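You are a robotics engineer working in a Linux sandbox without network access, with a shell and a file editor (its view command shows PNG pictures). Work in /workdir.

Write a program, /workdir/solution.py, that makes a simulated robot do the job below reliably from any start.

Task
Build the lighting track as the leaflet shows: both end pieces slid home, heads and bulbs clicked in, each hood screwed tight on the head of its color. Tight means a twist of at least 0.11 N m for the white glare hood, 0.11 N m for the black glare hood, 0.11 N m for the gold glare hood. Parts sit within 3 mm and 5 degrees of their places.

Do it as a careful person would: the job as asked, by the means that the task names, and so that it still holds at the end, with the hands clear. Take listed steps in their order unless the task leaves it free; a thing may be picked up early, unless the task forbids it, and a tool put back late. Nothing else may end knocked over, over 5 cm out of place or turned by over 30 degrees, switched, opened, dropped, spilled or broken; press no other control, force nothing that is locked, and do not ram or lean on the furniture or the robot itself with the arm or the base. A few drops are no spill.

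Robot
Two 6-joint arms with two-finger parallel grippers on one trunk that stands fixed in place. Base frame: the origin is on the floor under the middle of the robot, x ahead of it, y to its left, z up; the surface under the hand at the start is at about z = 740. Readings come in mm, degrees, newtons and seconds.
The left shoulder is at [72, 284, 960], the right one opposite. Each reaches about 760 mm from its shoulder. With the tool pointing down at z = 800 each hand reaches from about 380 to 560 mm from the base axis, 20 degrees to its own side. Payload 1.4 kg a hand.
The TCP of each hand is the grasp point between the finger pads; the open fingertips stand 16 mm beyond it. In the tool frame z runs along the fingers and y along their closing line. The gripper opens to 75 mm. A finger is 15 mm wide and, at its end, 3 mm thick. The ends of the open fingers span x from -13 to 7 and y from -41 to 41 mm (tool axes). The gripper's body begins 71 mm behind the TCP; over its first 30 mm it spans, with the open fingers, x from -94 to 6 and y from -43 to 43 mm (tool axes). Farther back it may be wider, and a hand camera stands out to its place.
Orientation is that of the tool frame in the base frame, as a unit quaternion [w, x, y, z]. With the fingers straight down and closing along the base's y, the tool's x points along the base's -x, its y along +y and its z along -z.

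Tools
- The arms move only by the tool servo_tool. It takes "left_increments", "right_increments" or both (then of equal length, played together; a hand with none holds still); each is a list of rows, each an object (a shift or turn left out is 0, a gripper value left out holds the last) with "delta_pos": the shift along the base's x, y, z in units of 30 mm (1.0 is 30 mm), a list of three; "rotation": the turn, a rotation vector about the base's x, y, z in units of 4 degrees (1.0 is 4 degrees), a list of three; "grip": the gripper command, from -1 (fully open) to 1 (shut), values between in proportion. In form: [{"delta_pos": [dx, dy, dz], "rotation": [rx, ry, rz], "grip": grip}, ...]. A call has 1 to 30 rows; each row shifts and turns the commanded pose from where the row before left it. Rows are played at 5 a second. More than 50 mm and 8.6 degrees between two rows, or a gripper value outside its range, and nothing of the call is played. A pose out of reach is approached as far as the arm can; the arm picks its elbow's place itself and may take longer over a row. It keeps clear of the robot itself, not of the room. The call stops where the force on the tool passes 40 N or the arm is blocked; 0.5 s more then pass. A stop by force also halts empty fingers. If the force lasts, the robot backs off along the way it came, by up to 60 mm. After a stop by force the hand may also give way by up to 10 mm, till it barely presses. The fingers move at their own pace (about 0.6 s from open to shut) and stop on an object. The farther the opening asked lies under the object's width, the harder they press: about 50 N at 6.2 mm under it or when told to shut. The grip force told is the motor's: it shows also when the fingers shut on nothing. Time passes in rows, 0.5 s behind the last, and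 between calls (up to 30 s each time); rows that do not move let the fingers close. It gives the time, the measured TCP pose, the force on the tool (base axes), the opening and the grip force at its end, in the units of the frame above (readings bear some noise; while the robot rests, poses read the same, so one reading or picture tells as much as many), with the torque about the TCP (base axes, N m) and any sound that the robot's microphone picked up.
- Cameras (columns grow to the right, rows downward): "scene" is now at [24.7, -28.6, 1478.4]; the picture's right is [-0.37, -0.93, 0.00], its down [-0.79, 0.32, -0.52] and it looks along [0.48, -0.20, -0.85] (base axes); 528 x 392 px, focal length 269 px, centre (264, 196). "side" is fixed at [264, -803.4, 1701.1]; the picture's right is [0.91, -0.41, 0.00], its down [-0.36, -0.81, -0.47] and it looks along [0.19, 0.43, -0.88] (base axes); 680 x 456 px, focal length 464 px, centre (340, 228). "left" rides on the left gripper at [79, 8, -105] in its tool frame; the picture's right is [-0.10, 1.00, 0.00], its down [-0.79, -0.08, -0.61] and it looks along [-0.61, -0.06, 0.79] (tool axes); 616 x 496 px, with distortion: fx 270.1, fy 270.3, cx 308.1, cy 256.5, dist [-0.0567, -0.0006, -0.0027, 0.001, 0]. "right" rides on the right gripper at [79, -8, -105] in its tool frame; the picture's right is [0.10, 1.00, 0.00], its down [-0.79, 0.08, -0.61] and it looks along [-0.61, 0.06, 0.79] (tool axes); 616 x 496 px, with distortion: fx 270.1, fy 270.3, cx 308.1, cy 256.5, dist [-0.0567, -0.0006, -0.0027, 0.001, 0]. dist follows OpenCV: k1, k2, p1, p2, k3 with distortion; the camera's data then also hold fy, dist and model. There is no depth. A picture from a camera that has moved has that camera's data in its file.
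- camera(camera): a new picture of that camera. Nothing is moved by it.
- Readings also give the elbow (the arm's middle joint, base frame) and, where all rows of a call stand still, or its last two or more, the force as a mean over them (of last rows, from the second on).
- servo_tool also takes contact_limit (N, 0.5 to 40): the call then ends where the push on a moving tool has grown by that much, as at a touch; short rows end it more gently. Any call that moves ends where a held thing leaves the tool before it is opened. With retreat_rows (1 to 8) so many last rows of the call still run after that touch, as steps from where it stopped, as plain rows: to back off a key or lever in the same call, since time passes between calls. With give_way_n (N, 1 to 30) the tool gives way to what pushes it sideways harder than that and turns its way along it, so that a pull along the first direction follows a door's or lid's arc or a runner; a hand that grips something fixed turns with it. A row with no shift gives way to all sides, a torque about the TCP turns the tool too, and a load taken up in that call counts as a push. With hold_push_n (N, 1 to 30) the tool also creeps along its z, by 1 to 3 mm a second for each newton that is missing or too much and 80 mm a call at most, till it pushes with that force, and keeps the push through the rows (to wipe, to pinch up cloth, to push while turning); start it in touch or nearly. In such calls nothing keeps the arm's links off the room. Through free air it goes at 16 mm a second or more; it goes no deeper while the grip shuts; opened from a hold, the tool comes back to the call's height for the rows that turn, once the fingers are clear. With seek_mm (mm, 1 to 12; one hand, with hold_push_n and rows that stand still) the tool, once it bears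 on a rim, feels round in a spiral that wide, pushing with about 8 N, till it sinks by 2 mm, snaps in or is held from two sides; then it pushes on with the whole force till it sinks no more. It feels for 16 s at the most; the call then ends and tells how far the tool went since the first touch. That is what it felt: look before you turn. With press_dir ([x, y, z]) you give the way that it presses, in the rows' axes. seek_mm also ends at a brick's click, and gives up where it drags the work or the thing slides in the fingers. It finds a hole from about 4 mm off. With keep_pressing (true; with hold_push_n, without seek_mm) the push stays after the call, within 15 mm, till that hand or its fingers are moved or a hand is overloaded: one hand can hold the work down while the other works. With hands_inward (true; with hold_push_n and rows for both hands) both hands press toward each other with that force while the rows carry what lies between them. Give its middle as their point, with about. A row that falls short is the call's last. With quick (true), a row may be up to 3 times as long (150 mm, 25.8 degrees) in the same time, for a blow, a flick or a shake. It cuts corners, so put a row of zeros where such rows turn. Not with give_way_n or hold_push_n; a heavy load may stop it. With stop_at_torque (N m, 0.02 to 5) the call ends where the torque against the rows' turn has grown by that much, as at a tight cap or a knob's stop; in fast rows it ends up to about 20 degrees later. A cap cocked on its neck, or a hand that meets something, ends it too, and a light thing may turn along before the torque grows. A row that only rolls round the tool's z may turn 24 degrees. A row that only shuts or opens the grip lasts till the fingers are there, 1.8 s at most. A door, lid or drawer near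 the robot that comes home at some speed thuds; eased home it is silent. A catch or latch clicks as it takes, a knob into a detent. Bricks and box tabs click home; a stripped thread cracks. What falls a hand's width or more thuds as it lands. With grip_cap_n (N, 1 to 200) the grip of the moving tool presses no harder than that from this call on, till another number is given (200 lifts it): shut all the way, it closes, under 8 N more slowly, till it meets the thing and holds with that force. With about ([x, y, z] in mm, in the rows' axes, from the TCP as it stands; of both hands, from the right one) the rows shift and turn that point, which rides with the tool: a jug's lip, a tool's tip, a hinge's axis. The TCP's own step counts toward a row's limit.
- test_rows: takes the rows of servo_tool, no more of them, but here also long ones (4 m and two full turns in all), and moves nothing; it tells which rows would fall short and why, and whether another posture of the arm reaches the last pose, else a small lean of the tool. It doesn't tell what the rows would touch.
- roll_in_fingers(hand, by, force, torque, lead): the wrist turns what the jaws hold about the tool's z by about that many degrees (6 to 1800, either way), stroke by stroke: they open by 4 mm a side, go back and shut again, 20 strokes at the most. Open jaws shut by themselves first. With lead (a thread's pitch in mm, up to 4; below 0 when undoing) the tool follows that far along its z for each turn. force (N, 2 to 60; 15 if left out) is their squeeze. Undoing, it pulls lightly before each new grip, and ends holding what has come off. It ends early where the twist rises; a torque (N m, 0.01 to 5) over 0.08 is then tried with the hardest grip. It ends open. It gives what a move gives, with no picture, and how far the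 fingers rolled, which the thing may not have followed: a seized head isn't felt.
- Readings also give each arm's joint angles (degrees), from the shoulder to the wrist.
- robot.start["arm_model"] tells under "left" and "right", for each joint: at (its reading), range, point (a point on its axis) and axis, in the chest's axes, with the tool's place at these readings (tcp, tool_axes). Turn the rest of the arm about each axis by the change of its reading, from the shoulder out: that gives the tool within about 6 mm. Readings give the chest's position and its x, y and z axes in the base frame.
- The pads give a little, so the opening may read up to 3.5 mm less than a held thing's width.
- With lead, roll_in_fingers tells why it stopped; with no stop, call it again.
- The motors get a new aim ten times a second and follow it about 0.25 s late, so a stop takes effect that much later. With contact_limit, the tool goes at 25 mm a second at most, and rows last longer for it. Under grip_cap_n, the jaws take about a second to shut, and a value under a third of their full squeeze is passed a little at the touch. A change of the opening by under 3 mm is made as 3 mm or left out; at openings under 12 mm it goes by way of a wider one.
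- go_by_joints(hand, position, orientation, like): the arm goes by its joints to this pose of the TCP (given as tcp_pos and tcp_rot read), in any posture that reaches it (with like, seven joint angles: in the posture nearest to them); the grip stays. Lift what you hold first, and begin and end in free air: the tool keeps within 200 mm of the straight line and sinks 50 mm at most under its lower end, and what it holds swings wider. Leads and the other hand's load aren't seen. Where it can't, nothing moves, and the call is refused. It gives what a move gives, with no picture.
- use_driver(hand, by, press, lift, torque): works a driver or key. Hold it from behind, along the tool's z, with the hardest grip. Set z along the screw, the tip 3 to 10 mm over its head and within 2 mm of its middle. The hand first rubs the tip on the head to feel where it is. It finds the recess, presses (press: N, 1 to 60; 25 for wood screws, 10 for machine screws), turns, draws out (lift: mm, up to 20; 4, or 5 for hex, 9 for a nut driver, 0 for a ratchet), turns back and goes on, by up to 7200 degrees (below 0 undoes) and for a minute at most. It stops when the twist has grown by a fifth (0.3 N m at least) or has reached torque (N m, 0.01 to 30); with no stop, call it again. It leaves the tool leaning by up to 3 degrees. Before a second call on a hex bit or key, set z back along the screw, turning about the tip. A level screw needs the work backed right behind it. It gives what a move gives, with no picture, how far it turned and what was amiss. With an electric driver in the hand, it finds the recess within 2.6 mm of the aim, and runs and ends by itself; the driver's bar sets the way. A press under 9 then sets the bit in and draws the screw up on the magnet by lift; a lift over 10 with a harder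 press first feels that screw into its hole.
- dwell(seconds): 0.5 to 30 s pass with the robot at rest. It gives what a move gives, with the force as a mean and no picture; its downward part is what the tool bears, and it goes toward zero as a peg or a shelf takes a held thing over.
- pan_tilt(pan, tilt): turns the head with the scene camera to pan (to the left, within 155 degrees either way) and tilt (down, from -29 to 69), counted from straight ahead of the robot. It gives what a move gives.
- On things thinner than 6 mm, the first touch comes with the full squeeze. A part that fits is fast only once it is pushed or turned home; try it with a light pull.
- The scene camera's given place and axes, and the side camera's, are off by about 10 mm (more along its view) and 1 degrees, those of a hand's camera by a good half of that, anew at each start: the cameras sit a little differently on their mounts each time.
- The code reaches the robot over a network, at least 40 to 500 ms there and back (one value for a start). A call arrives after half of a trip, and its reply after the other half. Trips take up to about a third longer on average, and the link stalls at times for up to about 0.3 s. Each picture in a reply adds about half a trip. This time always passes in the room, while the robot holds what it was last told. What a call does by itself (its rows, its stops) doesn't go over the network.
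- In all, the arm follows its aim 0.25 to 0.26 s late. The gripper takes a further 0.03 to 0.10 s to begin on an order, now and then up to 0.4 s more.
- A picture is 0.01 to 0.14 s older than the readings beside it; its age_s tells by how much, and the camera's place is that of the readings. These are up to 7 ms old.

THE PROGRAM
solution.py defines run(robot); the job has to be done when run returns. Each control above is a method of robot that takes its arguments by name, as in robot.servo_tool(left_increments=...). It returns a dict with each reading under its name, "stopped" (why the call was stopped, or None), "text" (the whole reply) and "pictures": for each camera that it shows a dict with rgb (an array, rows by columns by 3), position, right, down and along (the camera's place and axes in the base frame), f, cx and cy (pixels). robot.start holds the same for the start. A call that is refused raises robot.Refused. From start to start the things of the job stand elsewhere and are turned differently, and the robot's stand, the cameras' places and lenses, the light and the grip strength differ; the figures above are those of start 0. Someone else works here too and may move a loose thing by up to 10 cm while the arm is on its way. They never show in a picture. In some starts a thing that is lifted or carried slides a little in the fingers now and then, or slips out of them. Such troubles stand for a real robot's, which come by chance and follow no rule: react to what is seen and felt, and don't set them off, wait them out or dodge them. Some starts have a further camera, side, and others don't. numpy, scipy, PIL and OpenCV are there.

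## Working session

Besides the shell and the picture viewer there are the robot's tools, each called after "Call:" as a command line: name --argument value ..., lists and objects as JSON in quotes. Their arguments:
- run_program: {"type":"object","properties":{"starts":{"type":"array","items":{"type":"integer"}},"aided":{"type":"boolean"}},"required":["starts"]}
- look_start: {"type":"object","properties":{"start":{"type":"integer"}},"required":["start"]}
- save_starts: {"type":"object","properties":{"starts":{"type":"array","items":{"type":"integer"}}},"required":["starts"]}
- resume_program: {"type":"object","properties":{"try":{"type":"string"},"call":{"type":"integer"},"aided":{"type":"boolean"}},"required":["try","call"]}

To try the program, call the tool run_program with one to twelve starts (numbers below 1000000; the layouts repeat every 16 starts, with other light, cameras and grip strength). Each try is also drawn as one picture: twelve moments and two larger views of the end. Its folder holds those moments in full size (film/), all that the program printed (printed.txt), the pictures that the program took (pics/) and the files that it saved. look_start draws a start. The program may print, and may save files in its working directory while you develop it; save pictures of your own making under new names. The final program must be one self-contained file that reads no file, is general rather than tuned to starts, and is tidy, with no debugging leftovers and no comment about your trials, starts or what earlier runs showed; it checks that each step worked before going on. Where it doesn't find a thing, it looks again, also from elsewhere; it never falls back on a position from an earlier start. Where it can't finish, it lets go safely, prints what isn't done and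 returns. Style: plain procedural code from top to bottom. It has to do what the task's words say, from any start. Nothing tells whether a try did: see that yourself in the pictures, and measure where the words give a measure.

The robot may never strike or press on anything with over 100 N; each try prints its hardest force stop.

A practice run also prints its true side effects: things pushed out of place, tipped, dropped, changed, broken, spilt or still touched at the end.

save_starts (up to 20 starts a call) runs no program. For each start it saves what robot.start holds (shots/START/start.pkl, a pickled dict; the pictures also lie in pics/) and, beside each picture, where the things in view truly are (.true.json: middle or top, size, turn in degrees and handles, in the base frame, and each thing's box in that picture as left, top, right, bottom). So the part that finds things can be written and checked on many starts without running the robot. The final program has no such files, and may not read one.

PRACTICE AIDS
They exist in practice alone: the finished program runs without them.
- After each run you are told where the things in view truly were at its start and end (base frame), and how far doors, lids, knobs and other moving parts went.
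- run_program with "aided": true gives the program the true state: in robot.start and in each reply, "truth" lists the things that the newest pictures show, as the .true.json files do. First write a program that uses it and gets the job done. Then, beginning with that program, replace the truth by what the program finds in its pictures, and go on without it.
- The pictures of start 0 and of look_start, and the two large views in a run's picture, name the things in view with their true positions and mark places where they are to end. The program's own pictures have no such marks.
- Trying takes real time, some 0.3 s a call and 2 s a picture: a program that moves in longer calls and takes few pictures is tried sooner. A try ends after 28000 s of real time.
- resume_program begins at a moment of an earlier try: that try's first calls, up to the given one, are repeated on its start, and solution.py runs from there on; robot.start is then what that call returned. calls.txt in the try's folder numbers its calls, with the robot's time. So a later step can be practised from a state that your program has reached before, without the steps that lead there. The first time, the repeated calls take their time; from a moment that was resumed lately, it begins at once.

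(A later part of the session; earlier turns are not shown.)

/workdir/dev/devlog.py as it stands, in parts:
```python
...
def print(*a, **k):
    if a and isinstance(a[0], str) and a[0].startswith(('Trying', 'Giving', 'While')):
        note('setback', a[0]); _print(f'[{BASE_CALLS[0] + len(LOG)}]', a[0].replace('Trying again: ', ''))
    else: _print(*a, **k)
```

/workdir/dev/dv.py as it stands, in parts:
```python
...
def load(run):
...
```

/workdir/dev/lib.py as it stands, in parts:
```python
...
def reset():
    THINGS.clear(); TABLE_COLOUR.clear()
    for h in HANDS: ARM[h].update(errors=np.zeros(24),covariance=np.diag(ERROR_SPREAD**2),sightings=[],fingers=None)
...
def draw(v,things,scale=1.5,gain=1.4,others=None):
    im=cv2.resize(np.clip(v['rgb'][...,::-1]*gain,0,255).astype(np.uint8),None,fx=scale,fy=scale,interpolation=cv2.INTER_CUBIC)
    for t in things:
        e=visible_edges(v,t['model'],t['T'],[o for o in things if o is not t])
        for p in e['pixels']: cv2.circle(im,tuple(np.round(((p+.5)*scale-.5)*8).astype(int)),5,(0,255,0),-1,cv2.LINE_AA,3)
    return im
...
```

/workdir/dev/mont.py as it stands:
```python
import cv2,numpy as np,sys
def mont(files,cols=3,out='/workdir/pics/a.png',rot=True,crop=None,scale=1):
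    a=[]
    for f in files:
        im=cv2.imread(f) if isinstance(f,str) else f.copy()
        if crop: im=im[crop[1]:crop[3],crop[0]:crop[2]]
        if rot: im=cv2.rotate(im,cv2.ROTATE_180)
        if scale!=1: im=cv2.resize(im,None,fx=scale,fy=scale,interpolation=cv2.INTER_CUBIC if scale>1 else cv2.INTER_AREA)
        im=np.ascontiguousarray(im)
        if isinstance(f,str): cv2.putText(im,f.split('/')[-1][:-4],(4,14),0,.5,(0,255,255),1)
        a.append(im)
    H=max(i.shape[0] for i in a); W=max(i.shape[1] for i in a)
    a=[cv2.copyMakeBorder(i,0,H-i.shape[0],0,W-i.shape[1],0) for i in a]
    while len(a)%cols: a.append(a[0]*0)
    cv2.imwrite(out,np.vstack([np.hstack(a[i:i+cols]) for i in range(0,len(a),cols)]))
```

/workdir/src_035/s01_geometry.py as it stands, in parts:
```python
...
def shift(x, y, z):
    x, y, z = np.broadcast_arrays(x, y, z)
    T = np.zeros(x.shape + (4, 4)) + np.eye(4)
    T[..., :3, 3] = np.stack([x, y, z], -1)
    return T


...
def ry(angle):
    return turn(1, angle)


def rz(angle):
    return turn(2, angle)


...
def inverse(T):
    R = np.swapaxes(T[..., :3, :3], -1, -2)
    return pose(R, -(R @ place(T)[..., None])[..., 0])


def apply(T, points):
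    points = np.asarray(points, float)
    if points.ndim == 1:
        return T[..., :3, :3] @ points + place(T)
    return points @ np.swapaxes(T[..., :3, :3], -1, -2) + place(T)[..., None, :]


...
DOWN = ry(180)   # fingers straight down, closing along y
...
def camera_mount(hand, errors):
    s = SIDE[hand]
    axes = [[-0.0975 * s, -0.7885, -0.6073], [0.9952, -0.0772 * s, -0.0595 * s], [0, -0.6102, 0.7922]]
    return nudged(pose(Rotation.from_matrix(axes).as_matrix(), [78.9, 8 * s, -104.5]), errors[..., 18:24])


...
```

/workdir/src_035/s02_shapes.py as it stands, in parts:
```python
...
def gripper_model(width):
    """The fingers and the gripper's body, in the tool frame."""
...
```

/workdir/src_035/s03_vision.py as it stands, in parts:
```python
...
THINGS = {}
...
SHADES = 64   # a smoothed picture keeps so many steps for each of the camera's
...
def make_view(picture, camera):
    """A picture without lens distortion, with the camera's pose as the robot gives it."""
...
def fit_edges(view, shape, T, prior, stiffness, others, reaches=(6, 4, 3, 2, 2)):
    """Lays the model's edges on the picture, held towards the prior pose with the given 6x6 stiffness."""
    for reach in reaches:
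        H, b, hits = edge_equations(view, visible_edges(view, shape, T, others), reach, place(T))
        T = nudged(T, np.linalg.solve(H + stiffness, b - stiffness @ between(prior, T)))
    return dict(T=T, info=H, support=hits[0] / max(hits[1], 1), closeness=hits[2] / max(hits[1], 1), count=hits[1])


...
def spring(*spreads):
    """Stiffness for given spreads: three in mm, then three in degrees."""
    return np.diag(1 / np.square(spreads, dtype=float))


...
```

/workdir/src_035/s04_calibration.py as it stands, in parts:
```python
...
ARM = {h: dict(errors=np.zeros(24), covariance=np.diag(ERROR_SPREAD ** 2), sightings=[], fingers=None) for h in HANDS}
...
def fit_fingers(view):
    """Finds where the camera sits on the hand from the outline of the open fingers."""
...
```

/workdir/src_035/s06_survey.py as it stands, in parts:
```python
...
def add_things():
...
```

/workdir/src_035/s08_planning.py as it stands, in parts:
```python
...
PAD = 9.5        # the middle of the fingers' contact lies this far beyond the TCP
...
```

```bash
cd /workdir && cat src/s04_calibration.py; cat dev/lib.py dev/full.py dev/devlog.py; cat runs/035_start106/pics/306_left.json
```

```text
# ---------------------------------------------------------------- calibration

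ERROR_SPREAD = np.r_[20, 20, 10, 1.5, 1.5, 2, [3.0] * 6, 0.4 * SAG + 1e-3, [5.0] * 3, [0.35] * 3]
ARM = {h: dict(errors=np.zeros(24), covariance=np.diag(ERROR_SPREAD ** 2), sightings=[], fingers=None) for h in HANDS}
FINGER_EDGES = ([(6.5, 2.93, 13), (6.45, 7.45, -12), (6.6, 10.09, -19), (6.75, 23.6, -52)],
                [(-6.5, 0.1, 13), (-19.3, 0.1, -2), (-47.6, 2.06, -33)])


def true_camera(hand, q, errors):
    return true_tool(hand, q, errors) @ camera_mount(hand, errors)


def pose_view(view):
    """Gives a hand's view the pose that the arm's calibration tells."""
    hand = view['camera']
    view['tool'] = true_tool(hand, view['q'], ARM[hand]['errors'])
    view['T'] = view['tool'] @ camera_mount(hand, ARM[hand]['errors'])
    mask_gripper(view)


def fit_fingers(view):
    """Finds where the camera sits on the hand from the outline of the open fingers."""
    hand = view['camera']
    lines = [(line_edge(a, b, UP, UP, step=2), s, s * (1 - 2 * k)) for k, edge in enumerate(FINGER_EDGES)
             for a, b in zip(edge, edge[1:]) for s in (1, -1)]
    points = np.vstack([(e[:, :3] + [0, view['width'] / 2, 0]) * [1, s, 1] for e, s, _ in lines])
    directions = np.vstack([e[:, 3:6] * [1, s, 1] * outward for e, s, outward in lines])
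    nominal = camera_mount(hand, np.zeros(24))
    local = {**view, 'T': nominal}
    red = cv2.GaussianBlur(np.log(view['smooth'][..., 0] / np.float32(SHADES) + 10), (0, 0), 1.2)
    rise = np.dstack([cv2.Sobel(red, -1, 1, 0), cv2.Sobel(red, -1, 0, 1)]) / 8
    edges = edge_points(local, points[::2], directions[::2])
    moves = np.stack(grid(*[np.arange(-14, 14.1, 1.0)] * 3), -1)
    contrast = [np.clip((sample(rise, project(local, edges['X'] - some[:, None])[0]) * edges['normal']).sum(-1), 0, 0.08).mean(1)
                for some in np.array_split(moves, 29)]
    local['T'] = offset(moves[np.concatenate(contrast).argmax()]) @ nominal
    stiffness = spring(*ERROR_SPREAD[18:])
    for reach in (4, 3, 2, 2, 1.5):
        H, b, hits = edge_equations(local, edge_points(local, points, directions), reach, place(local['T']))
        local['T'] = nudged(local['T'], np.linalg.solve(H + stiffness, -b - stiffness @ between(nominal, local['T'])))
    best = ARM[hand]['fingers']
    if hits[0] / hits[1] > (best['support'] if best else 0.5):
        ARM[hand]['fingers'] = dict(support=hits[0] / hits[1], step=between(nominal, local['T']),
                                    weight=whitener(H, [0.25] * 3 + [0.05] * 3))


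def whitener(info, floor):
    """Weights for a pose measured with the given information, and never better than the floor."""
    covariance = np.linalg.inv(info + 1e-6 * np.eye(6)) + np.diag(np.square(floor))
    return np.linalg.inv(np.linalg.cholesky(covariance))


def solve_arm(hand):
    arm, track = ARM[hand], THINGS['track']['T']

    def misfit(errors):
        terms = [errors / ERROR_SPREAD]
        if arm['fingers']:
            terms.append(arm['fingers']['weight'] @ (errors[18:] - arm['fingers']['step']))
        if arm['sightings']:
            q, camera, seen, weight = (np.array(column) for column in zip(*arm['sightings']))
            expected = camera @ inverse(true_camera(hand, q, errors)) @ track
            terms.append((weight @ between(seen, expected)[..., None]).ravel())
        return np.concatenate(terms)

    result = least_squares(misfit, arm['errors'], x_scale=ERROR_SPREAD, loss='soft_l1', f_scale=3)
    arm['errors'], arm['covariance'] = result.x, np.linalg.inv(result.jac.T @ result.jac)


def camera_spread(hand, q):
    """Covariance of the camera's pose at the joint angles q, as the calibration stands."""
    arm = ARM[hand]
    moved = true_camera(hand, q[..., None, :], arm['errors'] + np.diag(ERROR_SPREAD) * 0.01)
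    J = between(true_camera(hand, q, arm['errors'])[..., None, :, :], moved) / (0.01 * ERROR_SPREAD[:, None])
    return np.swapaxes(J, -1, -2) @ arm['covariance'] @ J + np.diag([0.5] * 3 + [0.02] * 3)


def sighting(view, starts):
    """The track as a hand's view shows it near one of the given poses, in a list; an empty one if it is not there."""
    fits = [fit_edges(view, THINGS['track']['model'], T, T, spring(15, 15, 15, 3, 3, 3), [], (8, 6, 4, 3, 2, 2)) for T in starts]
    fit = max(fits, key=lambda f: f['support'])
    if fit['support'] < 0.5 or fit['count'] < 120:
        return []
    return [(view['q'], view['T'], fit['T'], whitener(0.3 * fit['info'], [0.7] * 3 + [0.1] * 3))]


def sight_track(view):
    """Finds the track in a hand's view and adds that to the arm's calibration."""
    hand, track = view['camera'], THINGS['track']
    spread = camera_spread(hand, view['q'])
    cameras = nudged(view['T'], RANDOM.multivariate_normal(np.zeros(6), 1.5 * spread, 60))
    poses = view['T'] @ inverse(cameras) @ track['T']
    middles = project(view, place(poses))[0]
    reach = min(3 * middles.std(0).max() + 4, 70)
    maps = evidence(view, [])
    for shrink in (0.5, 0.25, 0.12):
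        best = match(view, maps, track['model'], poses, reach, detail=110)[0][:4]
        cameras = nudged(view['T'], RANDOM.multivariate_normal(np.zeros(6), shrink ** 2 * spread, (12, 4)))
        poses, reach = np.concatenate([best, (view['T'] @ inverse(cameras) @ best).reshape(-1, 4, 4)]), reach * 0.5 + 2
    ARM[hand]['sightings'] += sighting(view, best)
    solve_arm(hand)


def find_track(view):
    """Finds the track on its board in the head camera's picture."""
    track = THINGS['track']
    x, y = np.meshgrid(np.arange(150, 900, 5.0), np.arange(-900, 900, 5.0))
    pixels = project(view, np.dstack([x, y, 0 * x + TABLE + 20]))[0]
    maps = evidence(view, [])
    above = np.dstack([resampled(m, pixels) for m in (maps['wood'], np.maximum(maps['white'], maps['black']), view['tones']['table'])])
    candidates = []
    for yaw in range(-45, 46, 3):
        u, v = np.meshgrid(np.arange(-300, 301, 5.0), np.arange(-300, 301, 5.0))
        local = abs(apply(rz(-yaw), np.dstack([u, v, 0 * u])))
        rail, board, margin = ((local[..., 0] < a) & (local[..., 1] < b) for a, b in ((18, TRACK_HALF), (37.5, 280), (52, 295)))
        kernel = np.dstack([board & ~rail, 2 * rail, margin & ~board]).astype(np.float32)
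        score = sum(cv2.filter2D(above[..., k], -1, kernel[..., k], borderType=cv2.BORDER_CONSTANT) for k in range(3))
        i = np.unravel_index(score.argmax(), score.shape)
        candidates.append((score[i] / kernel.sum(), x[i], y[i], yaw))
    score, x, y, yaw = max(candidates)
    if score < 0.25:
        return False
    T = shift(x, y, TABLE) @ rz(yaw)
    track['T'] = fit_edges(view, track['model'], T, T, spring(8, 8, 0.01, 0.01, 0.01, 2), [], (2, 2, 1.5))['T']
    return True
import pickle,sys,time,glob,json
sys.path.insert(0,'/workdir/dev')
for _f in sorted(glob.glob('/workdir/src/s[0-9]*.py')): exec(compile(open(_f).read(),_f,'exec'))
from mont import mont
np.set_printoptions(precision=2,suppress=True,linewidth=170)
def reset():
    THINGS.clear(); TABLE_COLOUR.clear()
    for h in HANDS: ARM[h].update(errors=np.zeros(24),covariance=np.diag(ERROR_SPREAD**2),sightings=[],fingers=None)
def old_views(run):
    log=pickle.load(open(f'/workdir/runs/{run}/log.pkl','rb')); V=[]; last=None
    for name,kw,rep in log:
        if 'left_tcp_pos' in rep: last=rep
        if name=='camera':
            h=kw['camera']; v=make_view(rep['pictures'][h],h); v['truth']=rep.get('truth'); v['rep']=last
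            if h in HANDS: v.update(q=np.delete(last[h+'_joint angles'],2),width=last[h+'_width'])
            V.append(v)
    return V,log
def draw(v,things,scale=1.5,gain=1.4,others=None):
    im=cv2.resize(np.clip(v['rgb'][...,::-1]*gain,0,255).astype(np.uint8),None,fx=scale,fy=scale,interpolation=cv2.INTER_CUBIC)
    for t in things:
        e=visible_edges(v,t['model'],t['T'],[o for o in things if o is not t])
        for p in e['pixels']: cv2.circle(im,tuple(np.round(((p+.5)*scale-.5)*8).astype(int)),5,(0,255,0),-1,cv2.LINE_AA,3)
    return im
def load_survey(run):
    D=pickle.load(open(f'/workdir/runs/{run}/log.pkl','rb')); E=D['extra']; reset()
    ARM.update(E['ARM']); THINGS.update(E['THINGS']); SCENE.update(E['SCENE']); TABLE_COLOUR.update(E['TC'])
    for t in THINGS.values(): t['model']=make_model(t['kind'],t['colour'])
    for v in E['views']+[E['head']]: sort_tones(v)
    return E['views'],E['head'],D
def truth_of(D):
    out={}
    for rep in [D['start']]+[r for _,_,r in D['log']]:
        for t in rep.get('truth') or []:
            key=t['name'] if 'spot' not in t['name'] else t['name']+str(round(t['centre'][0]/20))+str(round(t['centre'][1]/20))
            out[key]=t
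    return list(out.values())
def compare(D,verbose=True):
    tr=[t for t in truth_of(D) if 'centre' in t]
    alias=lambda n:{'bulb':'spot bulb'}.get(n[:-2],n.replace(' head',' track head').replace(' hood',' glare hood') if 'block' not in n else n)
    P=[];out=[]
    for t in THINGS.values():
        if t['kind'] in('track',): continue
        c=[u for u in tr if u['name']==alias(t['name'])]
        if t['T'] is None: out.append((t,None)); continue
        if not c: continue
        u=min(c,key=lambda u:length(np.array(u['centre'])-place(t['T']))); out.append((t,u))
        if t['kind']!='leaflet' and length(np.array(u['centre'])-place(t['T']))<60: P.append(np.r_[place(t['T']),u['centre']])
    P=np.array(P); f=lambda p:(apply(shift(p[0],p[1],0)@rz(p[2]),P[:,:3])-P[:,3:])[:,:2].ravel()
    p=least_squares(f,np.zeros(3),loss='soft_l1',f_scale=2).x; F=shift(p[0],p[1],0)@rz(p[2])
    for t,u in out:
        if u is None: print('   MISSING',t['name']); continue
        T=F@t['T']; e=place(T)-u['centre']; tilt=np.degrees(np.arccos(np.clip(T[2,2],-1,1))); yaw=np.degrees(np.arctan2(T[1,0],T[0,0])); d=t.get('dbg',{})
        dy=0 if t['kind'] in ROUND else (yaw-u['yaw']+90)%180-90 if 'block' in t['kind'] else (yaw-u['yaw']+180)%360-180
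        bad=abs(e[1])>15 if t['kind']=='leaflet' else (length(e)>7 or abs(tilt-u["tilt"])>6 or abs(dy)>7)
        if verbose or bad: print('  ','BAD' if bad else '   ',f"{t['name']:11s} e={e.round(1)} tilt {tilt:.0f}/{u['tilt']} dyaw {dy:.0f} sup {d.get('support',0):.2f} pur {d.get('purity',0):.2f} sc {d.get('score',0):.0f}")
    return F
def load_found(s):
    import os
    f=f'/workdir/dev/found{s}.pkl'; V,H,D=load_survey(f'007_start{s}')
    if not os.path.exists(f):
        TABLE_COLOUR.clear()
        for v in V: sort_tones(v)
        find_leaflet(V); find_things(V); pickle.dump({n:t['T'] for n,t in THINGS.items()},open(f,'wb'))
    THINGS.clear(); add_things()
    for n,T in pickle.load(open(f,'rb')).items(): THINGS[n]['T']=T
    return V,H,D
ORDER=['power feed','end cap']+[c+' head' for c in COLOURS]+[f'bulb {i}' for i in (1,2,3)]+[c+' hood' for c in COLOURS]
exec(open('/workdir/dev/devlog.py').read()); np.set_printoptions(precision=2,suppress=True,linewidth=170)
def load_run(run):
    D=pickle.load(open(f'/workdir/runs/{run}/log.pkl','rb')); restore(None,D['state']); FOLDER[0]=f'/workdir/runs/{run}'; return D
def at_view(v):
    fat(v)
    for n,(T,f) in v['poses'].items(): THINGS[n].update(T=T,fitted=f)
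    for h in HANDS: ARM[h].update(load=None,hold=None)
    if v['load']: ARM[v['camera']].update(load=THINGS[v['load']],hold=v['hold']); THINGS[v['load']]['T']=v['tool']@v['hold']
    sort_tones(v)
def show(V,cols=4,scale=.75,gain=1.4,overlay=True):
    ims=[]
    for v in V:
        at_view(v); im=draw(v,[t for t in known_things() if t['kind']!='leaflet'] if overlay else [],scale,gain); im=cv2.rotate(im,cv2.ROTATE_180); cv2.putText(im,f"{v['call']} {v['camera']}",(5,18),0,.6,(0,255,255),2); ims.append(im)
    mont(ims,cols,rot=False)
def zoom(v,p,things=(),h=40,s=6,gain=1.3):
    c=project(v,p)[0]; c0=np.round(c).astype(int)-h
    M=np.float32([[s,0,-c0[0]*s+s/2-.5],[0,s,-c0[1]*s+s/2-.5]]); im=cv2.warpAffine(np.clip(v['rgb'][...,::-1]*gain,0,255).astype(np.uint8),M,(2*h*s,2*h*s),flags=cv2.INTER_CUBIC)
    for t in things:
        for q in visible_edges({**v,'clear':v['inside']},t['model'],t['T'],[o for o in things if o is not t])['pixels']: cv2.circle(im,tuple(np.round((q-c0+.5)*s-.5).astype(int)),1,(0,255,0),-1)
    return im
_run = run
def run(robot):
    t0 = time.time()
    try:
        _run(robot)
    finally:
        save_log(); print(f'real {time.time() - t0:.0f} s, cpu {time.process_time():.0f} s, {len(VIEWS)} views')
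_survey = survey
def survey(robot):
    _survey(robot); command('dwell', seconds=0.5); checkpoint('survey')
_install = install
def install(thing):
    _install(thing); checkpoint(thing['name'].replace(' ', '') + '_done')
_advance = advance
def advance(thing):
    try:
        _advance(thing)
    except Setback:
        raise
    except Exception:
        import traceback
        _print('BUG', traceback.format_exc()[-700:]); raise Setback('bug')
import faulthandler, resource
_FAULT = open('fault.txt', 'w'); faulthandler.enable(_FAULT)
_note = note
def note(*a):
    _note(*a)
    if a[0] in ('leg', 'ck', 'setback', 'stage'):
        _FAULT.write(f'{BASE_CALLS[0] + len(LOG)} {a[:3]} cpu {time.process_time():.0f} mem {resource.getrusage(0).ru_maxrss // 1024}\n'); _FAULT.flush()
_find_things = find_things
def find_things(views):
    note('stage', 'find_things', len(views)); _find_things(views); note('stage', 'found', len(missing_things()))


# ---- development logging
import pickle, time, os
LOG = []; VIEWS = []; BASE_CALLS = [0]; NOTES = []; LAST_PICTURE = [None]; FOLDER = ['.']
_command = command
def command(name, **arguments):
    reply = _command(name, **arguments)
    LOG.append(pickle.dumps((name, arguments, {k: v for k, v in reply.items() if k != 'pictures'})))
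    if name == 'camera': LAST_PICTURE[0] = reply['pictures'][arguments['camera']]
    return reply
_look = look
def look(hand):
    v = _look(hand)
    v['call'] = BASE_CALLS[0] + len(LOG); v['poses'] = {n: (t['T'], t['fitted']) for n, t in THINGS.items()}
    v['load'] = ARM[hand]['load'] and ARM[hand]['load']['name']; v['hold'] = ARM[hand]['hold']; v['pinch'] = ARM[hand].get('pinch'); v['truth'] = ROBOT['reading'].get('truth')
    VIEWS.append(slim(v)); return v
def slim(view):
    v = {k: v for k, v in view.items() if k not in ('smooth', 'tones', 'zone', 'rgb', 'inside', 'clear')}
    p = dict(LAST_PICTURE[0]); p['rgb'] = cv2.imencode('.png', np.ascontiguousarray(p['rgb']))[1]
    with open('views.bin', 'ab') as f: v['at'] = f.tell(); pickle.dump(p, f)
    return v
def fat(v):
    if 'smooth' not in v:
        if 'png' in v: v['smooth'] = cv2.GaussianBlur(cv2.imdecode(v['png'], 1) * np.int16(SHADES), (0, 0), 0.7)
        else:
            with open(FOLDER[0] + '/views.bin', 'rb') as f: f.seek(v['at']); p = pickle.load(f)
            p['rgb'] = cv2.imdecode(p['rgb'], 1); v['smooth'] = make_view(p, v['camera'])['smooth']
        v['rgb'] = (v['smooth'] // SHADES).astype(np.uint8); v['inside'] = SCENE['lens', v['camera']]['inside']; mask_gripper(v)
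    return v
def state():
    things = {n: {k: v for k, v in t.items() if k not in ('model', 'base')} for n, t in THINGS.items()}
    arms = {h: {**a, 'load': a.get('load') and a['load']['name']} for h, a in ARM.items()}
    return dict(things=things, arms=arms, SCENE=SCENE, TC=TABLE_COLOUR, call=BASE_CALLS[0] + len(LOG))
def checkpoint(name, **extra):
    pickle.dump({**state(), 'extra': extra}, open(f'ck_{name}.pkl', 'wb')); note('ck', name, ROBOT['reading']['time'])
def restore(robot, path):
    S = pickle.load(open(path, 'rb')) if isinstance(path, str) else path
    if robot: ROBOT.update(robot=robot, reading=robot.start)
    THINGS.clear(); add_things()
    for n, t in S['things'].items(): THINGS[n].update({k: v for k, v in t.items() if k != 'seat'})
    for h, a in S['arms'].items(): ARM[h].update({'heard': '', 'force': NO_FORCE, **a}); ARM[h]['load'] = a['load'] and THINGS[a['load']]
    SCENE.update(S['SCENE']); TABLE_COLOUR.update(S['TC']); BASE_CALLS[0] = S['call']
    return S.get('extra')
def save_log():
    pickle.dump(dict(log=[pickle.loads(e) for e in LOG], views=VIEWS, state=state(), notes=NOTES), open('log.pkl', 'wb'))
def brief(reply, hand):
    t = reply['text']; lines = [l for l in t.split('\n') if not l.startswith(('left_', 'right_', 'chest', 'head pan', 'time', 'left joints', 'right joints'))]
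    return f"w={reply[hand + '_width']} F={np.round(reply[hand + '_contact_force']).astype(int)} {reply['stopped'] or ''} " + ' '.join(lines)[:330]
np.set_printoptions(precision=1, suppress=True, linewidth=170)
def look_at(hand, point, direction, dist):
    n = 30000; d = unit(unit(direction) + RANDOM.normal(0, .25, (n, 3))); r = dist * RANDOM.uniform(.9, 1.8, n); eye = point + d * r[:, None]
    z = unit(-d + RANDOM.normal(0, .35, (n, 3))); x = unit(np.cross(z, RANDOM.normal(0, 1, (n, 3))))
    cams = pose(np.stack([x, np.cross(z, x), z], -1), eye); tools = cams @ inverse(camera_mount(hand, ARM[hand]['errors']))
    q = joints_for(hand, tools); loc = apply(inverse(cams), point)
    ok = np.nonzero((joint_margin(q) > 4) & (abs(loc[:, 0] / loc[:, 2]) < .7) & (loc[:, 1] / loc[:, 2] > -.7) & (loc[:, 1] / loc[:, 2] < -.05) & (loc[:, 2] > 0))[0]
    ok = ok[arm_room(hand, q[ok])[:, 0] > 15]
    i = ok[np.argmin(angle_between(d[ok], direction) / 15 + r[ok] / dist * 2)]
    travel(hand, q[i]); return look(hand)
def note(*a):
    NOTES.append((BASE_CALLS[0] + len(LOG), *a))
    if VERBOSE[0]: print(' ', *[np.round(x, 1) if isinstance(x, (float, np.ndarray)) else x for x in a])
VERBOSE = [False]
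def mark(thing, what, **extra):
    checkpoint(thing['name'].replace(' ', '') + '_' + what, **extra)

_print = print
def print(*a, **k):
    if a and isinstance(a[0], str) and a[0].startswith(('Trying', 'Giving', 'While')):
        note('setback', a[0]); _print(f'[{BASE_CALLS[0] + len(LOG)}]', a[0].replace('Trying again: ', ''))
    else: _print(*a, **k)
{"position": [273.6, 665.7, 933.4], "right": [-0.7605, -0.4713, -0.4467], "down": [-0.6011, 0.7713, 0.2093], "along": [0.2459, 0.4276, -0.8699], "f": 270.1, "cx": 308.1, "cy": 256.5, "fy": 270.3, "dist": [-0.0567, -0.0006, -0.0027, 0.001, 0], "model": "radial", "age_s": 0.115}
```

```bash
cd /workdir && cat src/s10_fitting.py; sed -n '/^def make_view/,/^def /p;/^def fit_edges/,/^def /p' src/s03_vision.py
```

```text
# ---------------------------------------------------------------- fitting
# Here tool is always the pose of the tool that puts the held part home.

ON_BOARD = np.array([0, 0, -5.0])   # keeps an end piece down while it slides
SLIDES = [(0, 2), (0, 1.2), (1.8, 2.2), (-1.8, 2.2), (0, 3), (3.2, 2), (-3.2, 2)]   # aside, dip of the nose
TAPS = [(0, 0, 0), (0, 0, 0), (1.2, 0, 0), (-1.2, 0, 0), (0, 1.3, 0), (0, -1.3, 0), (0, 0, 4), (0, 0, -4)]   # along, across, turned
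TIGHT = 0.27     # the twist (N m) that a hood is given: the 0.11 asked for, and a margin for the reading
THREAD = 1100.0  # a hood goes on by about this angle


def way_left(hand, tool):
    """Where the tool stands, counted from the given pose."""
    return between(tool, loaded_tool(hand))[:3]


def relax(hand):
    """Stops bearing on the work, so that the hand does not spring when it opens."""
    bear(hand, shift(0, 0, -0.5) @ loaded_tool(hand), NO_FORCE)


def sliding_stance(thing, tool, short, aside=0.0, dip=2.0):
    """The tool's pose with an end piece on the board, so far short of home; its nose dips to clear the track's lip."""
    ahead = forward(thing)
    across = np.cross(UP, ahead)
    mouth = apply(THINGS['track']['T'], [0, -np.sign(ahead[1]) * TRACK_HALF, BOARD_TOP])
    return offset(aside * across - short * ahead - UP) @ turned_about(mouth, across * dip * min(1, short / 8)) @ tool


def slide(hand, thing, tool, forces, least, *manner):
    """Pushes an end piece along the board with each of the forces, steering as it goes. Gives how far short of home it is then."""
    ahead, trim = forward(thing), np.zeros(6)
    for force in forces:
        stance = sliding_stance(thing, tool, max(-way_left(hand, tool) @ ahead - 6, least), *manner)
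        bear(hand, nudged(stance, trim), ON_BOARD + force * ahead)
        miss = between(stance, loaded_tool(hand)) * np.r_[abs(np.cross(UP, ahead)), 1, 1, 1]
        trim = np.clip(trim - 0.5 * miss, -3, 3) * bool(manner)
        note('slide', force, between(tool, loaded_tool(hand)))
    return -way_left(hand, tool) @ ahead


def enter_track(hand, thing, home, tool):
    """Sets an end piece on the board and slides its tongue into the track. Gives the tool's pose, aimed anew if need be."""
    for manner in SLIDES:
        aimed = hang_at(hand, shift(0, 0, 3.5) @ sliding_stance(thing, tool, 19, *manner))
        bear(hand, shift(0, 0, -4.5) @ aimed, NO_FORCE)
        note('land', manner, between(tool, loaded_tool(hand)))
        if slide(hand, thing, tool, (2, 3, 4, 5, 7), 6, *manner) < RIM[thing['kind']] - 3.5:
            return tool
        bear(hand, shift(0, 0, 2) @ sliding_stance(thing, tool, 22), NO_FORCE)
        move_straight(hand, offset(way_in(thing)[0]) @ tool, 5)
        tool = aim(hand, home)
    raise Setback(f'the {thing["name"]} does not enter the track')


def enter_from_above(hand, thing, home, tool):
    """Sets the part down lightly at one spot after another until it sinks in. Gives the tool's pose, aimed anew if need be."""
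    rim = RIM[thing['kind']]
    for x, y, yaw in np.multiply(TAPS, 1.8 if thing['kind'] == 'hood' else 1):
        aimed = hang_at(hand, home @ shift(x, y, rim + 1.5) @ rz(yaw) @ inverse(home) @ tool)
        bear(hand, shift(0, 0, -3.5) @ aimed, NO_FORCE)
        bear(hand, shift(0, 0, -5) @ aimed, [0, 0, -5])
        note('tap', way_left(hand, tool))
        if thing['kind'] == 'head' and rim - 3 < way_left(hand, tool)[2] < rim - 0.8:   # its tongue is a tight fit
            bear(hand, shift(0, 0, -7) @ aimed, [0, 0, -9])
            note('tap2', way_left(hand, tool))
        if way_left(hand, tool)[2] < rim - (2.5 if thing['kind'] == 'head' else 3.2):
            return tool
        bear(hand, shift(0, 0, 8) @ aimed, NO_FORCE)
        tool = aim(hand, home)
    raise Setback(f'the {thing["name"]} does not go in')


def press_down(hand, tool, most):
    """Presses the held part down, harder as long as it resists, up to the most force. Tells whether it clicked."""
    trim, force, height = np.zeros(6), 3, way_left(hand, tool)[2]
    while force <= most and 'snap' not in ARM[hand]['heard']:
        bear(hand, shift(0, 0, max(height - 3, -1)) @ nudged(tool, trim), [0, 0, -force])
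        miss = between(tool, loaded_tool(hand))
        note('press', force, miss, ARM[hand]['heard'])
        if length(miss[:2]) > 6 or miss[2] < -6:
            break
        force += 0 if height - miss[2] > 2 else 3
        trim, height = np.clip(trim - 0.5 * miss * [1, 1, 0, 1, 1, 1], -4, 4), miss[2]
    return 'snap' in ARM[hand]['heard']


def holds_fast(hand):
    """Tries the held part with a light pull."""
    relax(hand)
    start = tool_of(hand)
    bear(hand, shift(0, 0, 4) @ start, [0, 0, 3])
    return way_left(hand, start)[2] < 2.5


def stroke_range(hand, thing, stance):
    """The angles about a hood's axis between which the hand can turn it, keeping clear of the joints' limits if it may."""
    angles = np.arange(-150, 151, 5.0)
    tools = stance(angles)
    margin, spare = joint_margin(joints_for(hand, tools)), room(tools, hand_points(hand, OPEN), obstacles_but(thing))
    for least, enough in ((11, 70), (6, 25)):
        blocked = angles[(margin < least) | (spare < 4)]
        low, high = max([*blocked[blocked < 0], -155]) + 5, min([*blocked[blocked > 0], 155]) - 5
        if high - low >= enough:
            low = max(low, min(-75, high - 150))
            return low, min(high, low + 150)
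    raise Setback(f'there is no room to turn the {thing["name"]}')


def screw(hand, thing, tool):
    """Turns a hood on stroke by stroke, in small steps toward the end. Tells whether it got tight."""
    arm = ARM[hand]
    axis = place(tool @ arm['hold'])
    sweep = length((place(arm_frames(hand, joints_of(hand))[3]) - axis)[:2])
    pace = np.clip(np.degrees(8 / sweep), 2, 7)

    def stance(angle):
        return shift(0, 0, 2.5) @ turned_about(axis, np.multiply.outer(angle, UP)) @ tool

    def arc(start, end):
        swing = abs(np.diff(joints_for(hand, stance(np.linspace(start, end, 9)))[:, :5], axis=0)).max() * 8
        return stance(np.linspace(start, end, int(max(abs(end - start) / pace, swing / 4.5)) + 2))

    low, high = stroke_range(hand, thing, stance)
    thing['T'] = tool_of(hand) @ arm['hold']
    arm.update(load=None, hold=None)
    angle, twists, most = 0.0, [0.1, 0.1], thing['turned'] + THREAD + 400
    while thing['turned'] < most:
        if angle <= low or 'pop' in arm['heard']:
            relax(hand)
            if 'pop' in arm['heard']:   # the head has come loose
                arm['heard'] = ''
                press_down(hand, shift(0, 0, -2.5) @ stance(angle), 30)
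                relax(hand)
            set_grip(hand, OPEN)
            play(hand, joints_for(hand, arc(angle, high)[1:]))
            settle(hand, stance(high), 1.5)
            set_grip(hand, 0)
            angle = high
        if not 52 < width_of(hand) < 62:
            raise Setback(f'the {thing["name"]} is not between the fingers')
        idle = np.median(twists[:25])
        near_end = thing['turned'] > THREAD - 120
        step = 2.5 if max(twists[-2:]) > idle + 0.1 or near_end and len(twists) < 5 else 8 if near_end else 40
        end = max(angle - step, low)
        twists.append(bear_along(hand, arc(angle, end), [0, 0, -4])[hand + '_ft_torque'][2])
        thing['turned'], angle = thing['turned'] + angle - end, end
        note('twist', thing['turned'], twists[-1], between(stance(angle), tool_of(hand)))
        if twists[-1] > idle + TIGHT:
            bear(hand, shift(0, 0, -2.5) @ stance(angle + 2.5), [0, 0, -10])
            return True
    return False


def fit(hand, thing):
    """Takes the held part home, lets go and looks whether it sits as it should."""
    kind, resumed = thing['kind'], entered(thing)
    if resumed:
        home = nearest_home(thing)
        tool = aim(hand, home)
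    else:
        back_off(hand)
        check_hold(hand)
        home, tool = line_up(hand, thing)
        thing['turned'] = 0.0
    ARM[hand]['heard'] = ''
    if not resumed:
        mark(thing, 'lined', hand=hand, home=home, tool=tool)
        tool = (enter_track if kind in END_PIECES else enter_from_above)(hand, thing, home, tool)
    if kind in END_PIECES:
        fast = slide(hand, thing, tool, (10, 14, 18, 22, 10, 3), 0) < 7
        aside = way_left(hand, tool) * abs(np.cross(UP, forward(thing)))
        slide(hand, thing, offset(aside) @ tool, (3,), 0)   # so that the hand does not spring sideways when it opens
    elif kind == 'hood':
        press_down(hand, tool, 21 if thing['turned'] else 6)
        if way_left(hand, tool)[2] > 10:
            raise Setback(f'the {thing["name"]} does not come down to its thread')
        if not resumed and angle_between(tool[:3, 2], np.negative(UP)) > 22:
            return take_anew(hand, thing)
        fast = screw(hand, thing, tool)
    else:
        fast = press_down(hand, tool, 30) or holds_fast(hand)
        if not fast and not resumed:
            raise Setback(f'the {thing["name"]} does not click in')
    if kind not in END_PIECES:
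        relax(hand)
    let_go(hand)
    if not (sits_home(look(hand), thing, slack=1.1 if kind in END_PIECES and not resumed else 1.8) and fast):
        raise Setback(f'the {thing["name"]} is not fast in its place')
    thing.update(T=home_of(thing), fitted=True)


def take_anew(hand, thing):
    """Leaves a hood standing on its thread, so that it can be taken again with the hand more upright."""
    relax(hand)
    let_go(hand)
    thing.update(T=shift(0, 0, 4.5) @ home_of(thing), shunned=0.0)


def sits_home(view, thing, least=0.4, slack=1.8):
    """Corrects the pose of a part at its place from a close view. Tells whether it is home, but for the slack."""
    home, seen, back = nearest_home(thing), local_shift(view, thing), -forward(thing)
    starts = [seen @ offset(short * back) @ home for short in np.arange(0, RIM[thing['kind']], 3)]
    fits = [fit_edges(view, thing['model'], T, T, spring(3, 3, 3, 3, 3, 3), known_things(thing), (5, 4, 3, 2, 2)) for T in starts]
    best = max(fits, key=lambda fit: fit['support'] - 0.004 * length(between(starts[0], fit['T'])[:3]))
    miss = between(starts[0], best['T'])
    note('seat', best['support'], best['count'], miss)
    if best['support'] < least:
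        lose(thing)
        return False
    thing['T'] = inverse(seen) @ best['T']
    return miss[:3] @ back < slack and length(miss[:3]) < 3 and length(miss[3:]) < 4.5 and abs(miss[5]) < 3
def make_view(picture, camera):
    """A picture without lens distortion, with the camera's pose as the robot gives it."""
    rgb, f = np.ascontiguousarray(picture['rgb']), picture['f']
    centre = np.array([picture['cx'], picture['cy']]) - 0.5
    inside = np.ones(rgb.shape[:2], np.uint8)
    if picture.get('dist') is not None:
        lens = np.array([[f, 0, centre[0]], [0, picture['fy'], centre[1]], [0, 0, 1]])
        centre = centre + [30, 25]
        straight = np.array([[f, 0, centre[0]], [0, f, centre[1]], [0, 0, 1]])
        maps = cv2.initUndistortRectifyMap(lens, np.array(picture['dist'], float), None, straight,
                                           (rgb.shape[1] + 60, rgb.shape[0] + 50), cv2.CV_32FC1)
        rgb = cv2.remap(rgb, *maps, cv2.INTER_CUBIC, borderMode=cv2.BORDER_REPLICATE)
        inside = cv2.remap(inside, *maps, cv2.INTER_NEAREST)
    inside = cv2.erode(inside, np.ones((7, 7), np.uint8), borderValue=0) > 0
    axes = Rotation.from_matrix(np.c_[picture['right'], picture['down'], picture['along']]).as_matrix()
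    smooth = cv2.GaussianBlur(rgb * np.int16(SHADES), (0, 0), 0.7)
    return dict(camera=camera, smooth=smooth, f=f, centre=centre, inside=inside, clear=inside, T=pose(axes, picture['position']))


def polygon(view, corners):
def fit_edges(view, shape, T, prior, stiffness, others, reaches=(6, 4, 3, 2, 2)):
    """Lays the model's edges on the picture, held towards the prior pose with the given 6x6 stiffness."""
    for reach in reaches:
        H, b, hits = edge_equations(view, visible_edges(view, shape, T, others), reach, place(T))
        T = nudged(T, np.linalg.solve(H + stiffness, b - stiffness @ between(prior, T)))
    return dict(T=T, info=H, support=hits[0] / max(hits[1], 1), closeness=hits[2] / max(hits[1], 1), count=hits[1])


def fit_jointly(views, shape, T, stiffness, others, reaches=(7, 5, 3, 2, 2)):
```

```bash
cd /workdir && cat > dev/t97.py <<'EOF'
exec(open('/workdir/dev/lib.py').read())
def pic(run,k,h='left'):
    p=json.load(open(f'/workdir/runs/{run}/pics/{k:03d}_{h}.json')); p['rgb']=cv2.imread(f'/workdir/runs/{run}/pics/{k:03d}_{h}.png')[...,::-1]
    v=make_view(p,h); v['rgb']=(v['smooth']//SHADES).astype(np.uint8); return v
def setup(run,h='left'):
    reset(); add_things()
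    ks=sorted(int(f.split('/')[-1][:3]) for f in glob.glob(f'/workdir/runs/{run}/pics/*_{h}.png'))
    for k in ks[1:8]:
        v=pic(run,k,h); v['width']=75.; fit_fingers(v)
    ARM[h]['errors'][18:]=ARM[h]['fingers']['step']; return ks
def held(run,k,h='left',width=56.):
    v=pic(run,k,h); v['width']=width; v['tool']=v['T']@inverse(camera_mount(h,ARM[h]['errors'])); return v
if __name__=='__main__' and len(sys.argv)>1:
    run='035_start106'; ks=setup(run); print(ks, ARM['left']['fingers']['step'],ARM['left']['fingers']['support'])
    t=THINGS['gold head']; THINGS['track']['T']=shift(411,270,740)
    ims=[]
    for k in (306,309,313):
        v=held(run,k); best=[]
        for spin in range(0,180,15):
            for lean in range(-70,71,20):
                site=shift(0,0,20)@rz(spin); g=site@ry(lean)@DOWN@shift(0,0,-PAD-5); T=v['tool']@inverse(g)
                ax=np.kron(np.eye(2),v['tool'][:3,:3])
                f=fit_edges(v,t['model'],T,T,ax@spring(5,.5,5,.4,10,8)@ax.T,[dict(model=gripper_model(56),T=v['tool'])],(8,6,4,3,2,2)); best.append((f['support'],spin,lean,f['T'],f['closeness']))
        best.sort(key=lambda b:-b[4])
        for b in best[:4]:
            H=inverse(v['tool'])@b[3]; print(k,round(b[0],2),round(b[4],2),b[1],b[2],'pinch in tool',apply(H,[0,0,20]),'axis',H[:3,2],'x',H[:3,0])
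        t['T']=best[0][3]; ims.append(draw(v,[t],1.)[100:400,200:480])
    cv2.imwrite('/workdir/pics/a.png',cv2.resize(np.hstack(ims),None,fx=1.6,fy=1.6))
EOF
OMP_NUM_THREADS=1 python dev/t97.py go
```

```text
[0, 1, 9, 12, 16, 19, 21, 24, 26, 55, 57, 63, 66, 70, 96, 101, 103, 109, 111, 118, 140, 145, 147, 153, 158, 164, 167, 180, 183, 185, 199, 201, 206, 211, 213, 218, 223, 227, 247, 250, 255, 258, 260, 265, 268, 272, 295, 299, 301, 306, 309, 313, 316, 318, 320, 323, 325, 327, 329] [-2.13 -3.63 -1.95  0.39  0.24 -0.13] 0.9883867565111129
306 0.41 0.24 0 30 pinch in tool [-0.3   0.15 14.4 ] axis [ 0.48  0.   -0.88] x [-0.88 -0.01 -0.48]
306 0.4 0.24 60 30 pinch in tool [-0.37  0.17 14.41] axis [ 0.48  0.01 -0.88] x [-0.43 -0.87 -0.24]
306 0.38 0.24 45 10 pinch in tool [ 0.49 -0.12 14.71] axis [ 0.14  0.   -0.99] x [-0.68 -0.73 -0.1 ]
306 0.41 0.24 90 30 pinch in tool [-0.24  0.15 14.35] axis [ 0.47  0.   -0.88] x [ 0.01 -1.   -0.  ]
309 0.41 0.23 0 30 pinch in tool [-0.12  0.15 14.18] axis [ 0.47  0.   -0.88] x [-0.88 -0.01 -0.47]
309 0.39 0.23 45 10 pinch in tool [ 0.4  -0.11 14.85] axis [ 0.14  0.   -0.99] x [-0.68 -0.73 -0.1 ]
309 0.4 0.23 90 30 pinch in tool [ 0.23  0.16 14.  ] axis [ 0.46  0.   -0.89] x [ 0.01 -1.   -0.  ]
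309 0.4 0.23 135 -10 pinch in tool [ 0.68  0.37 15.01] axis [-0.2   0.   -0.98] x [ 0.69 -0.71 -0.14]
313 0.42 0.23 165 -10 pinch in tool [ 0.46  0.37 14.67] axis [-0.19  0.   -0.98] x [ 0.94 -0.27 -0.19]
313 0.41 0.23 75 30 pinch in tool [-0.15  0.25 13.8 ] axis [ 0.49  0.01 -0.87] x [-0.21 -0.97 -0.13]
313 0.39 0.23 60 -10 pinch in tool [-0.2   0.4  15.07] axis [-0.18  0.   -0.98] x [-0.48 -0.87  0.09]
313 0.38 0.23 45 10 pinch in tool [ 0.33 -0.13 14.85] axis [ 0.14  0.01 -0.99] x [-0.67 -0.74 -0.1 ]
```

View /workdir/pics/a.png

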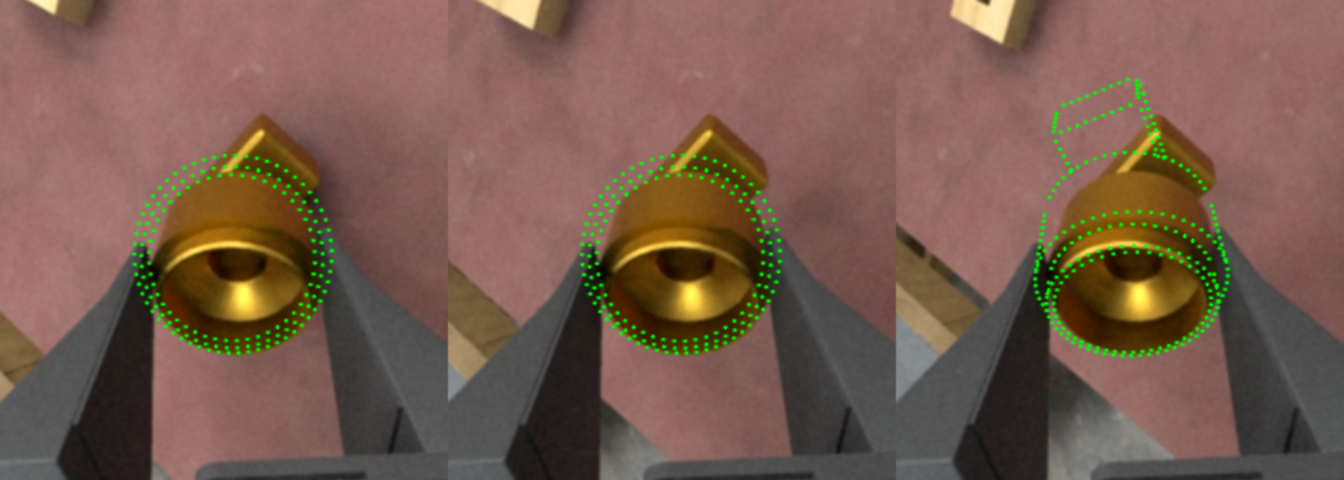

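```bash
cd /workdir && sed -i 's/site=shift(0,0,20)@rz(spin); g=site@ry(lean)@DOWN@shift(0,0,-PAD-5)/site=shift(0,0,33)@rz(spin); g=site@ry(lean)@DOWN@shift(0,0,-PAD-3)/; s/for lean in range(-70,71,20)/for lean in range(-30,31,10)/' dev/t97.py && OMP_NUM_THREADS=1 python dev/t97.py go; python - <<'EOF'
import cv2,numpy as np
ims=[cv2.imread(f'/workdir/runs/035_start106/pics/{k:03d}_left.png')[60:330,180:440] for k in (295,299,301,306)]
a=cv2.imread('/workdir/pics/a.png'); b=np.hstack(ims); b=cv2.resize(b,(a.shape[1],int(b.shape[0]*a.shape[1]/b.shape[1])))
cv2.imwrite('/workdir/pics/a.png',np.vstack([a,b]))
EOF
```

```text
[0, 1, 9, 12, 16, 19, 21, 24, 26, 55, 57, 63, 66, 70, 96, 101, 103, 109, 111, 118, 140, 145, 147, 153, 158, 164, 167, 180, 183, 185, 199, 201, 206, 211, 213, 218, 223, 227, 247, 250, 255, 258, 260, 265, 268, 272, 295, 299, 301, 306, 309, 313, 316, 318, 320, 323, 325, 327, 329] [-2.13 -3.63 -1.95  0.39  0.24 -0.13] 0.9883867565111129
306 0.38 0.22 60 30 pinch in tool [-8.8  -0.19 21.94] axis [ 0.62 -0.01 -0.79] x [-0.41 -0.86 -0.31]
306 0.36 0.21 0 30 pinch in tool [-9.   -0.12 22.45] axis [ 0.61 -0.   -0.79] x [-0.79  0.01 -0.61]
306 0.37 0.21 150 30 pinch in tool [-8.8  -0.19 21.92] axis [ 0.62 -0.01 -0.79] x [ 0.67 -0.51  0.53]
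306 0.36 0.21 90 30 pinch in tool [-8.98 -0.13 22.22] axis [ 0.62 -0.01 -0.79] x [-0.01 -1.   -0.  ]
309 0.33 0.21 45 20 pinch in tool [-6.26 -0.32 24.43] axis [ 0.39 -0.02 -0.92] x [-0.68 -0.68 -0.28]
309 0.36 0.21 120 30 pinch in tool [-9.59  0.03 21.76] axis [ 0.65  0.   -0.76] x [ 0.38 -0.86  0.33]
309 0.37 0.21 150 30 pinch in tool [-9.58  0.02 21.4 ] axis [ 0.66 -0.   -0.75] x [ 0.65 -0.5   0.57]
309 0.36 0.2 90 30 pinch in tool [-9.38 -0.06 22.13] axis [ 0.64  0.   -0.77] x [ 0. -1.  0.]
313 0.37 0.23 90 30 pinch in tool [-9.77 -0.   22.35] axis [ 0.65  0.   -0.76] x [ 0. -1.  0.]
313 0.36 0.22 0 30 pinch in tool [-9.77  0.02 21.69] axis [ 0.67  0.   -0.74] x [-0.74 -0.   -0.67]
313 0.37 0.21 30 30 pinch in tool [-9.71  0.01 21.46] axis [ 0.67  0.   -0.74] x [-0.64 -0.5  -0.58]
313 0.34 0.21 120 30 pinch in tool [-9.59 -0.03 22.3 ] axis [ 0.64 -0.   -0.76] x [ 0.38 -0.87  0.32]
```

View /workdir/pics/a.png

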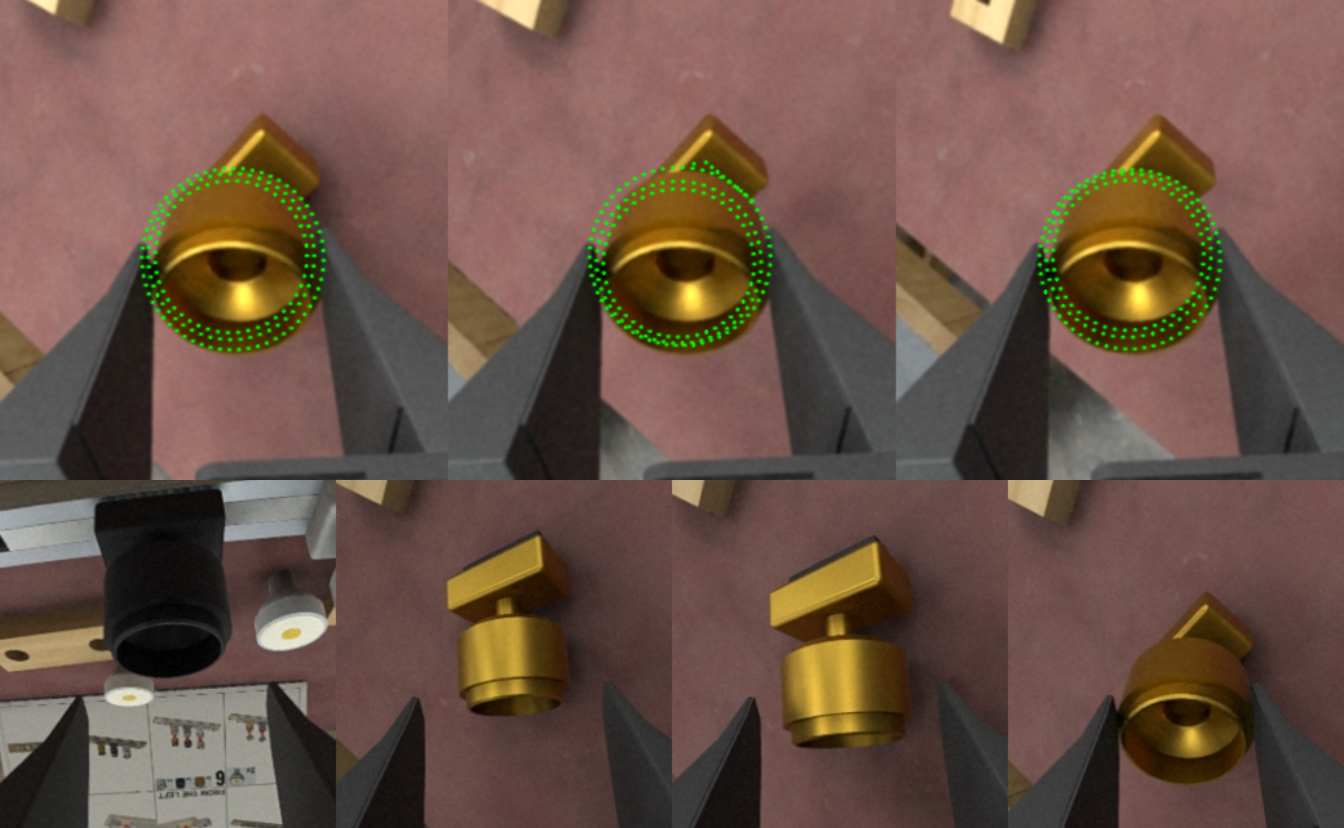

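```bash
cd /workdir && cat > dev/t98.py <<'EOF'
sys_argv=__import__('sys').argv[1:]; __import__('sys').argv[1:]=[]
exec(open('/workdir/dev/t97.py').read())
run='035_start106'; ks=setup(run)
t=THINGS['gold head']; THINGS['track']['T']=shift(411,270,740)
ims=[]
for k in (306,313):
    v=held(run,k); best=[]
    ax=np.kron(np.eye(2),v['tool'][:3,:3]); cov=[dict(model=gripper_model(56),T=v['tool'])]
    for spin in (30,45,135,150):
        for lean in range(-20,21,8):
          for dx in (-10,-5,0,5,10):
            for dz in (20,26,32,38):
                H=shift(dx,0,PAD+3)@inverse(shift(0,0,dz)@rz(spin)@ry(lean)@DOWN); T=v['tool']@H
                f=fit_edges(v,t['model'],T,T,ax@spring(3,1,3,1,5,3)@ax.T,cov,(6,4,3,2)); best.append((f['support'],spin,lean,f['T'],f['closeness'],dx,dz))
    best.sort(key=lambda b:-b[4])
    for b in best[:4]:
        H=inverse(v['tool'])@b[3]; print(k,round(b[0],2),round(b[4],2),b[1],b[2],b[5:],'z20 in tool',apply(H,[0,0,20]),'axis',H[:3,2],'x',H[:3,0])
    t['T']=best[0][3]; ims.append(draw(v,[t],1.)[100:400,200:480])
cv2.imwrite('/workdir/pics/a.png',cv2.resize(np.hstack(ims),None,fx=2,fy=2))
EOF
time OMP_NUM_THREADS=1 python dev/t98.py
```

```text
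306 0.58 0.35 45 -4 (-10, 32) z20 in tool [-9.59  0.45 24.47] axis [-0.07 -0.02 -1.  ] x [-0.71 -0.7   0.06]
306 0.54 0.32 30 -4 (-10, 32) z20 in tool [-9.6   0.44 24.48] axis [-0.07 -0.02 -1.  ] x [-0.87 -0.49  0.07]
306 0.51 0.32 150 -4 (-10, 32) z20 in tool [-9.74  0.4  24.56] axis [-0.06 -0.02 -1.  ] x [ 0.87 -0.49 -0.05]
306 0.52 0.3 135 -4 (-10, 32) z20 in tool [-9.61  0.48 24.47] axis [-0.07 -0.02 -1.  ] x [ 0.7  -0.72 -0.03]
313 0.59 0.35 45 -4 (-10, 32) z20 in tool [-9.61  0.46 24.35] axis [-0.06 -0.02 -1.  ] x [-0.71 -0.7   0.06]
313 0.54 0.31 30 -4 (-10, 32) z20 in tool [-9.58  0.46 24.33] axis [-0.06 -0.02 -1.  ] x [-0.87 -0.49  0.06]
313 0.45 0.31 150 20 (-5, 32) z20 in tool [-8.87  0.42 22.97] axis [ 0.34 -0.02 -0.94] x [ 0.8  -0.53  0.29]
313 0.52 0.31 135 -4 (-10, 32) z20 in tool [-9.68  0.48 24.39] axis [-0.06 -0.02 -1.  ] x [ 0.69 -0.72 -0.03]
real	0m10.705s
user	0m10.619s
sys	0m0.108s
```

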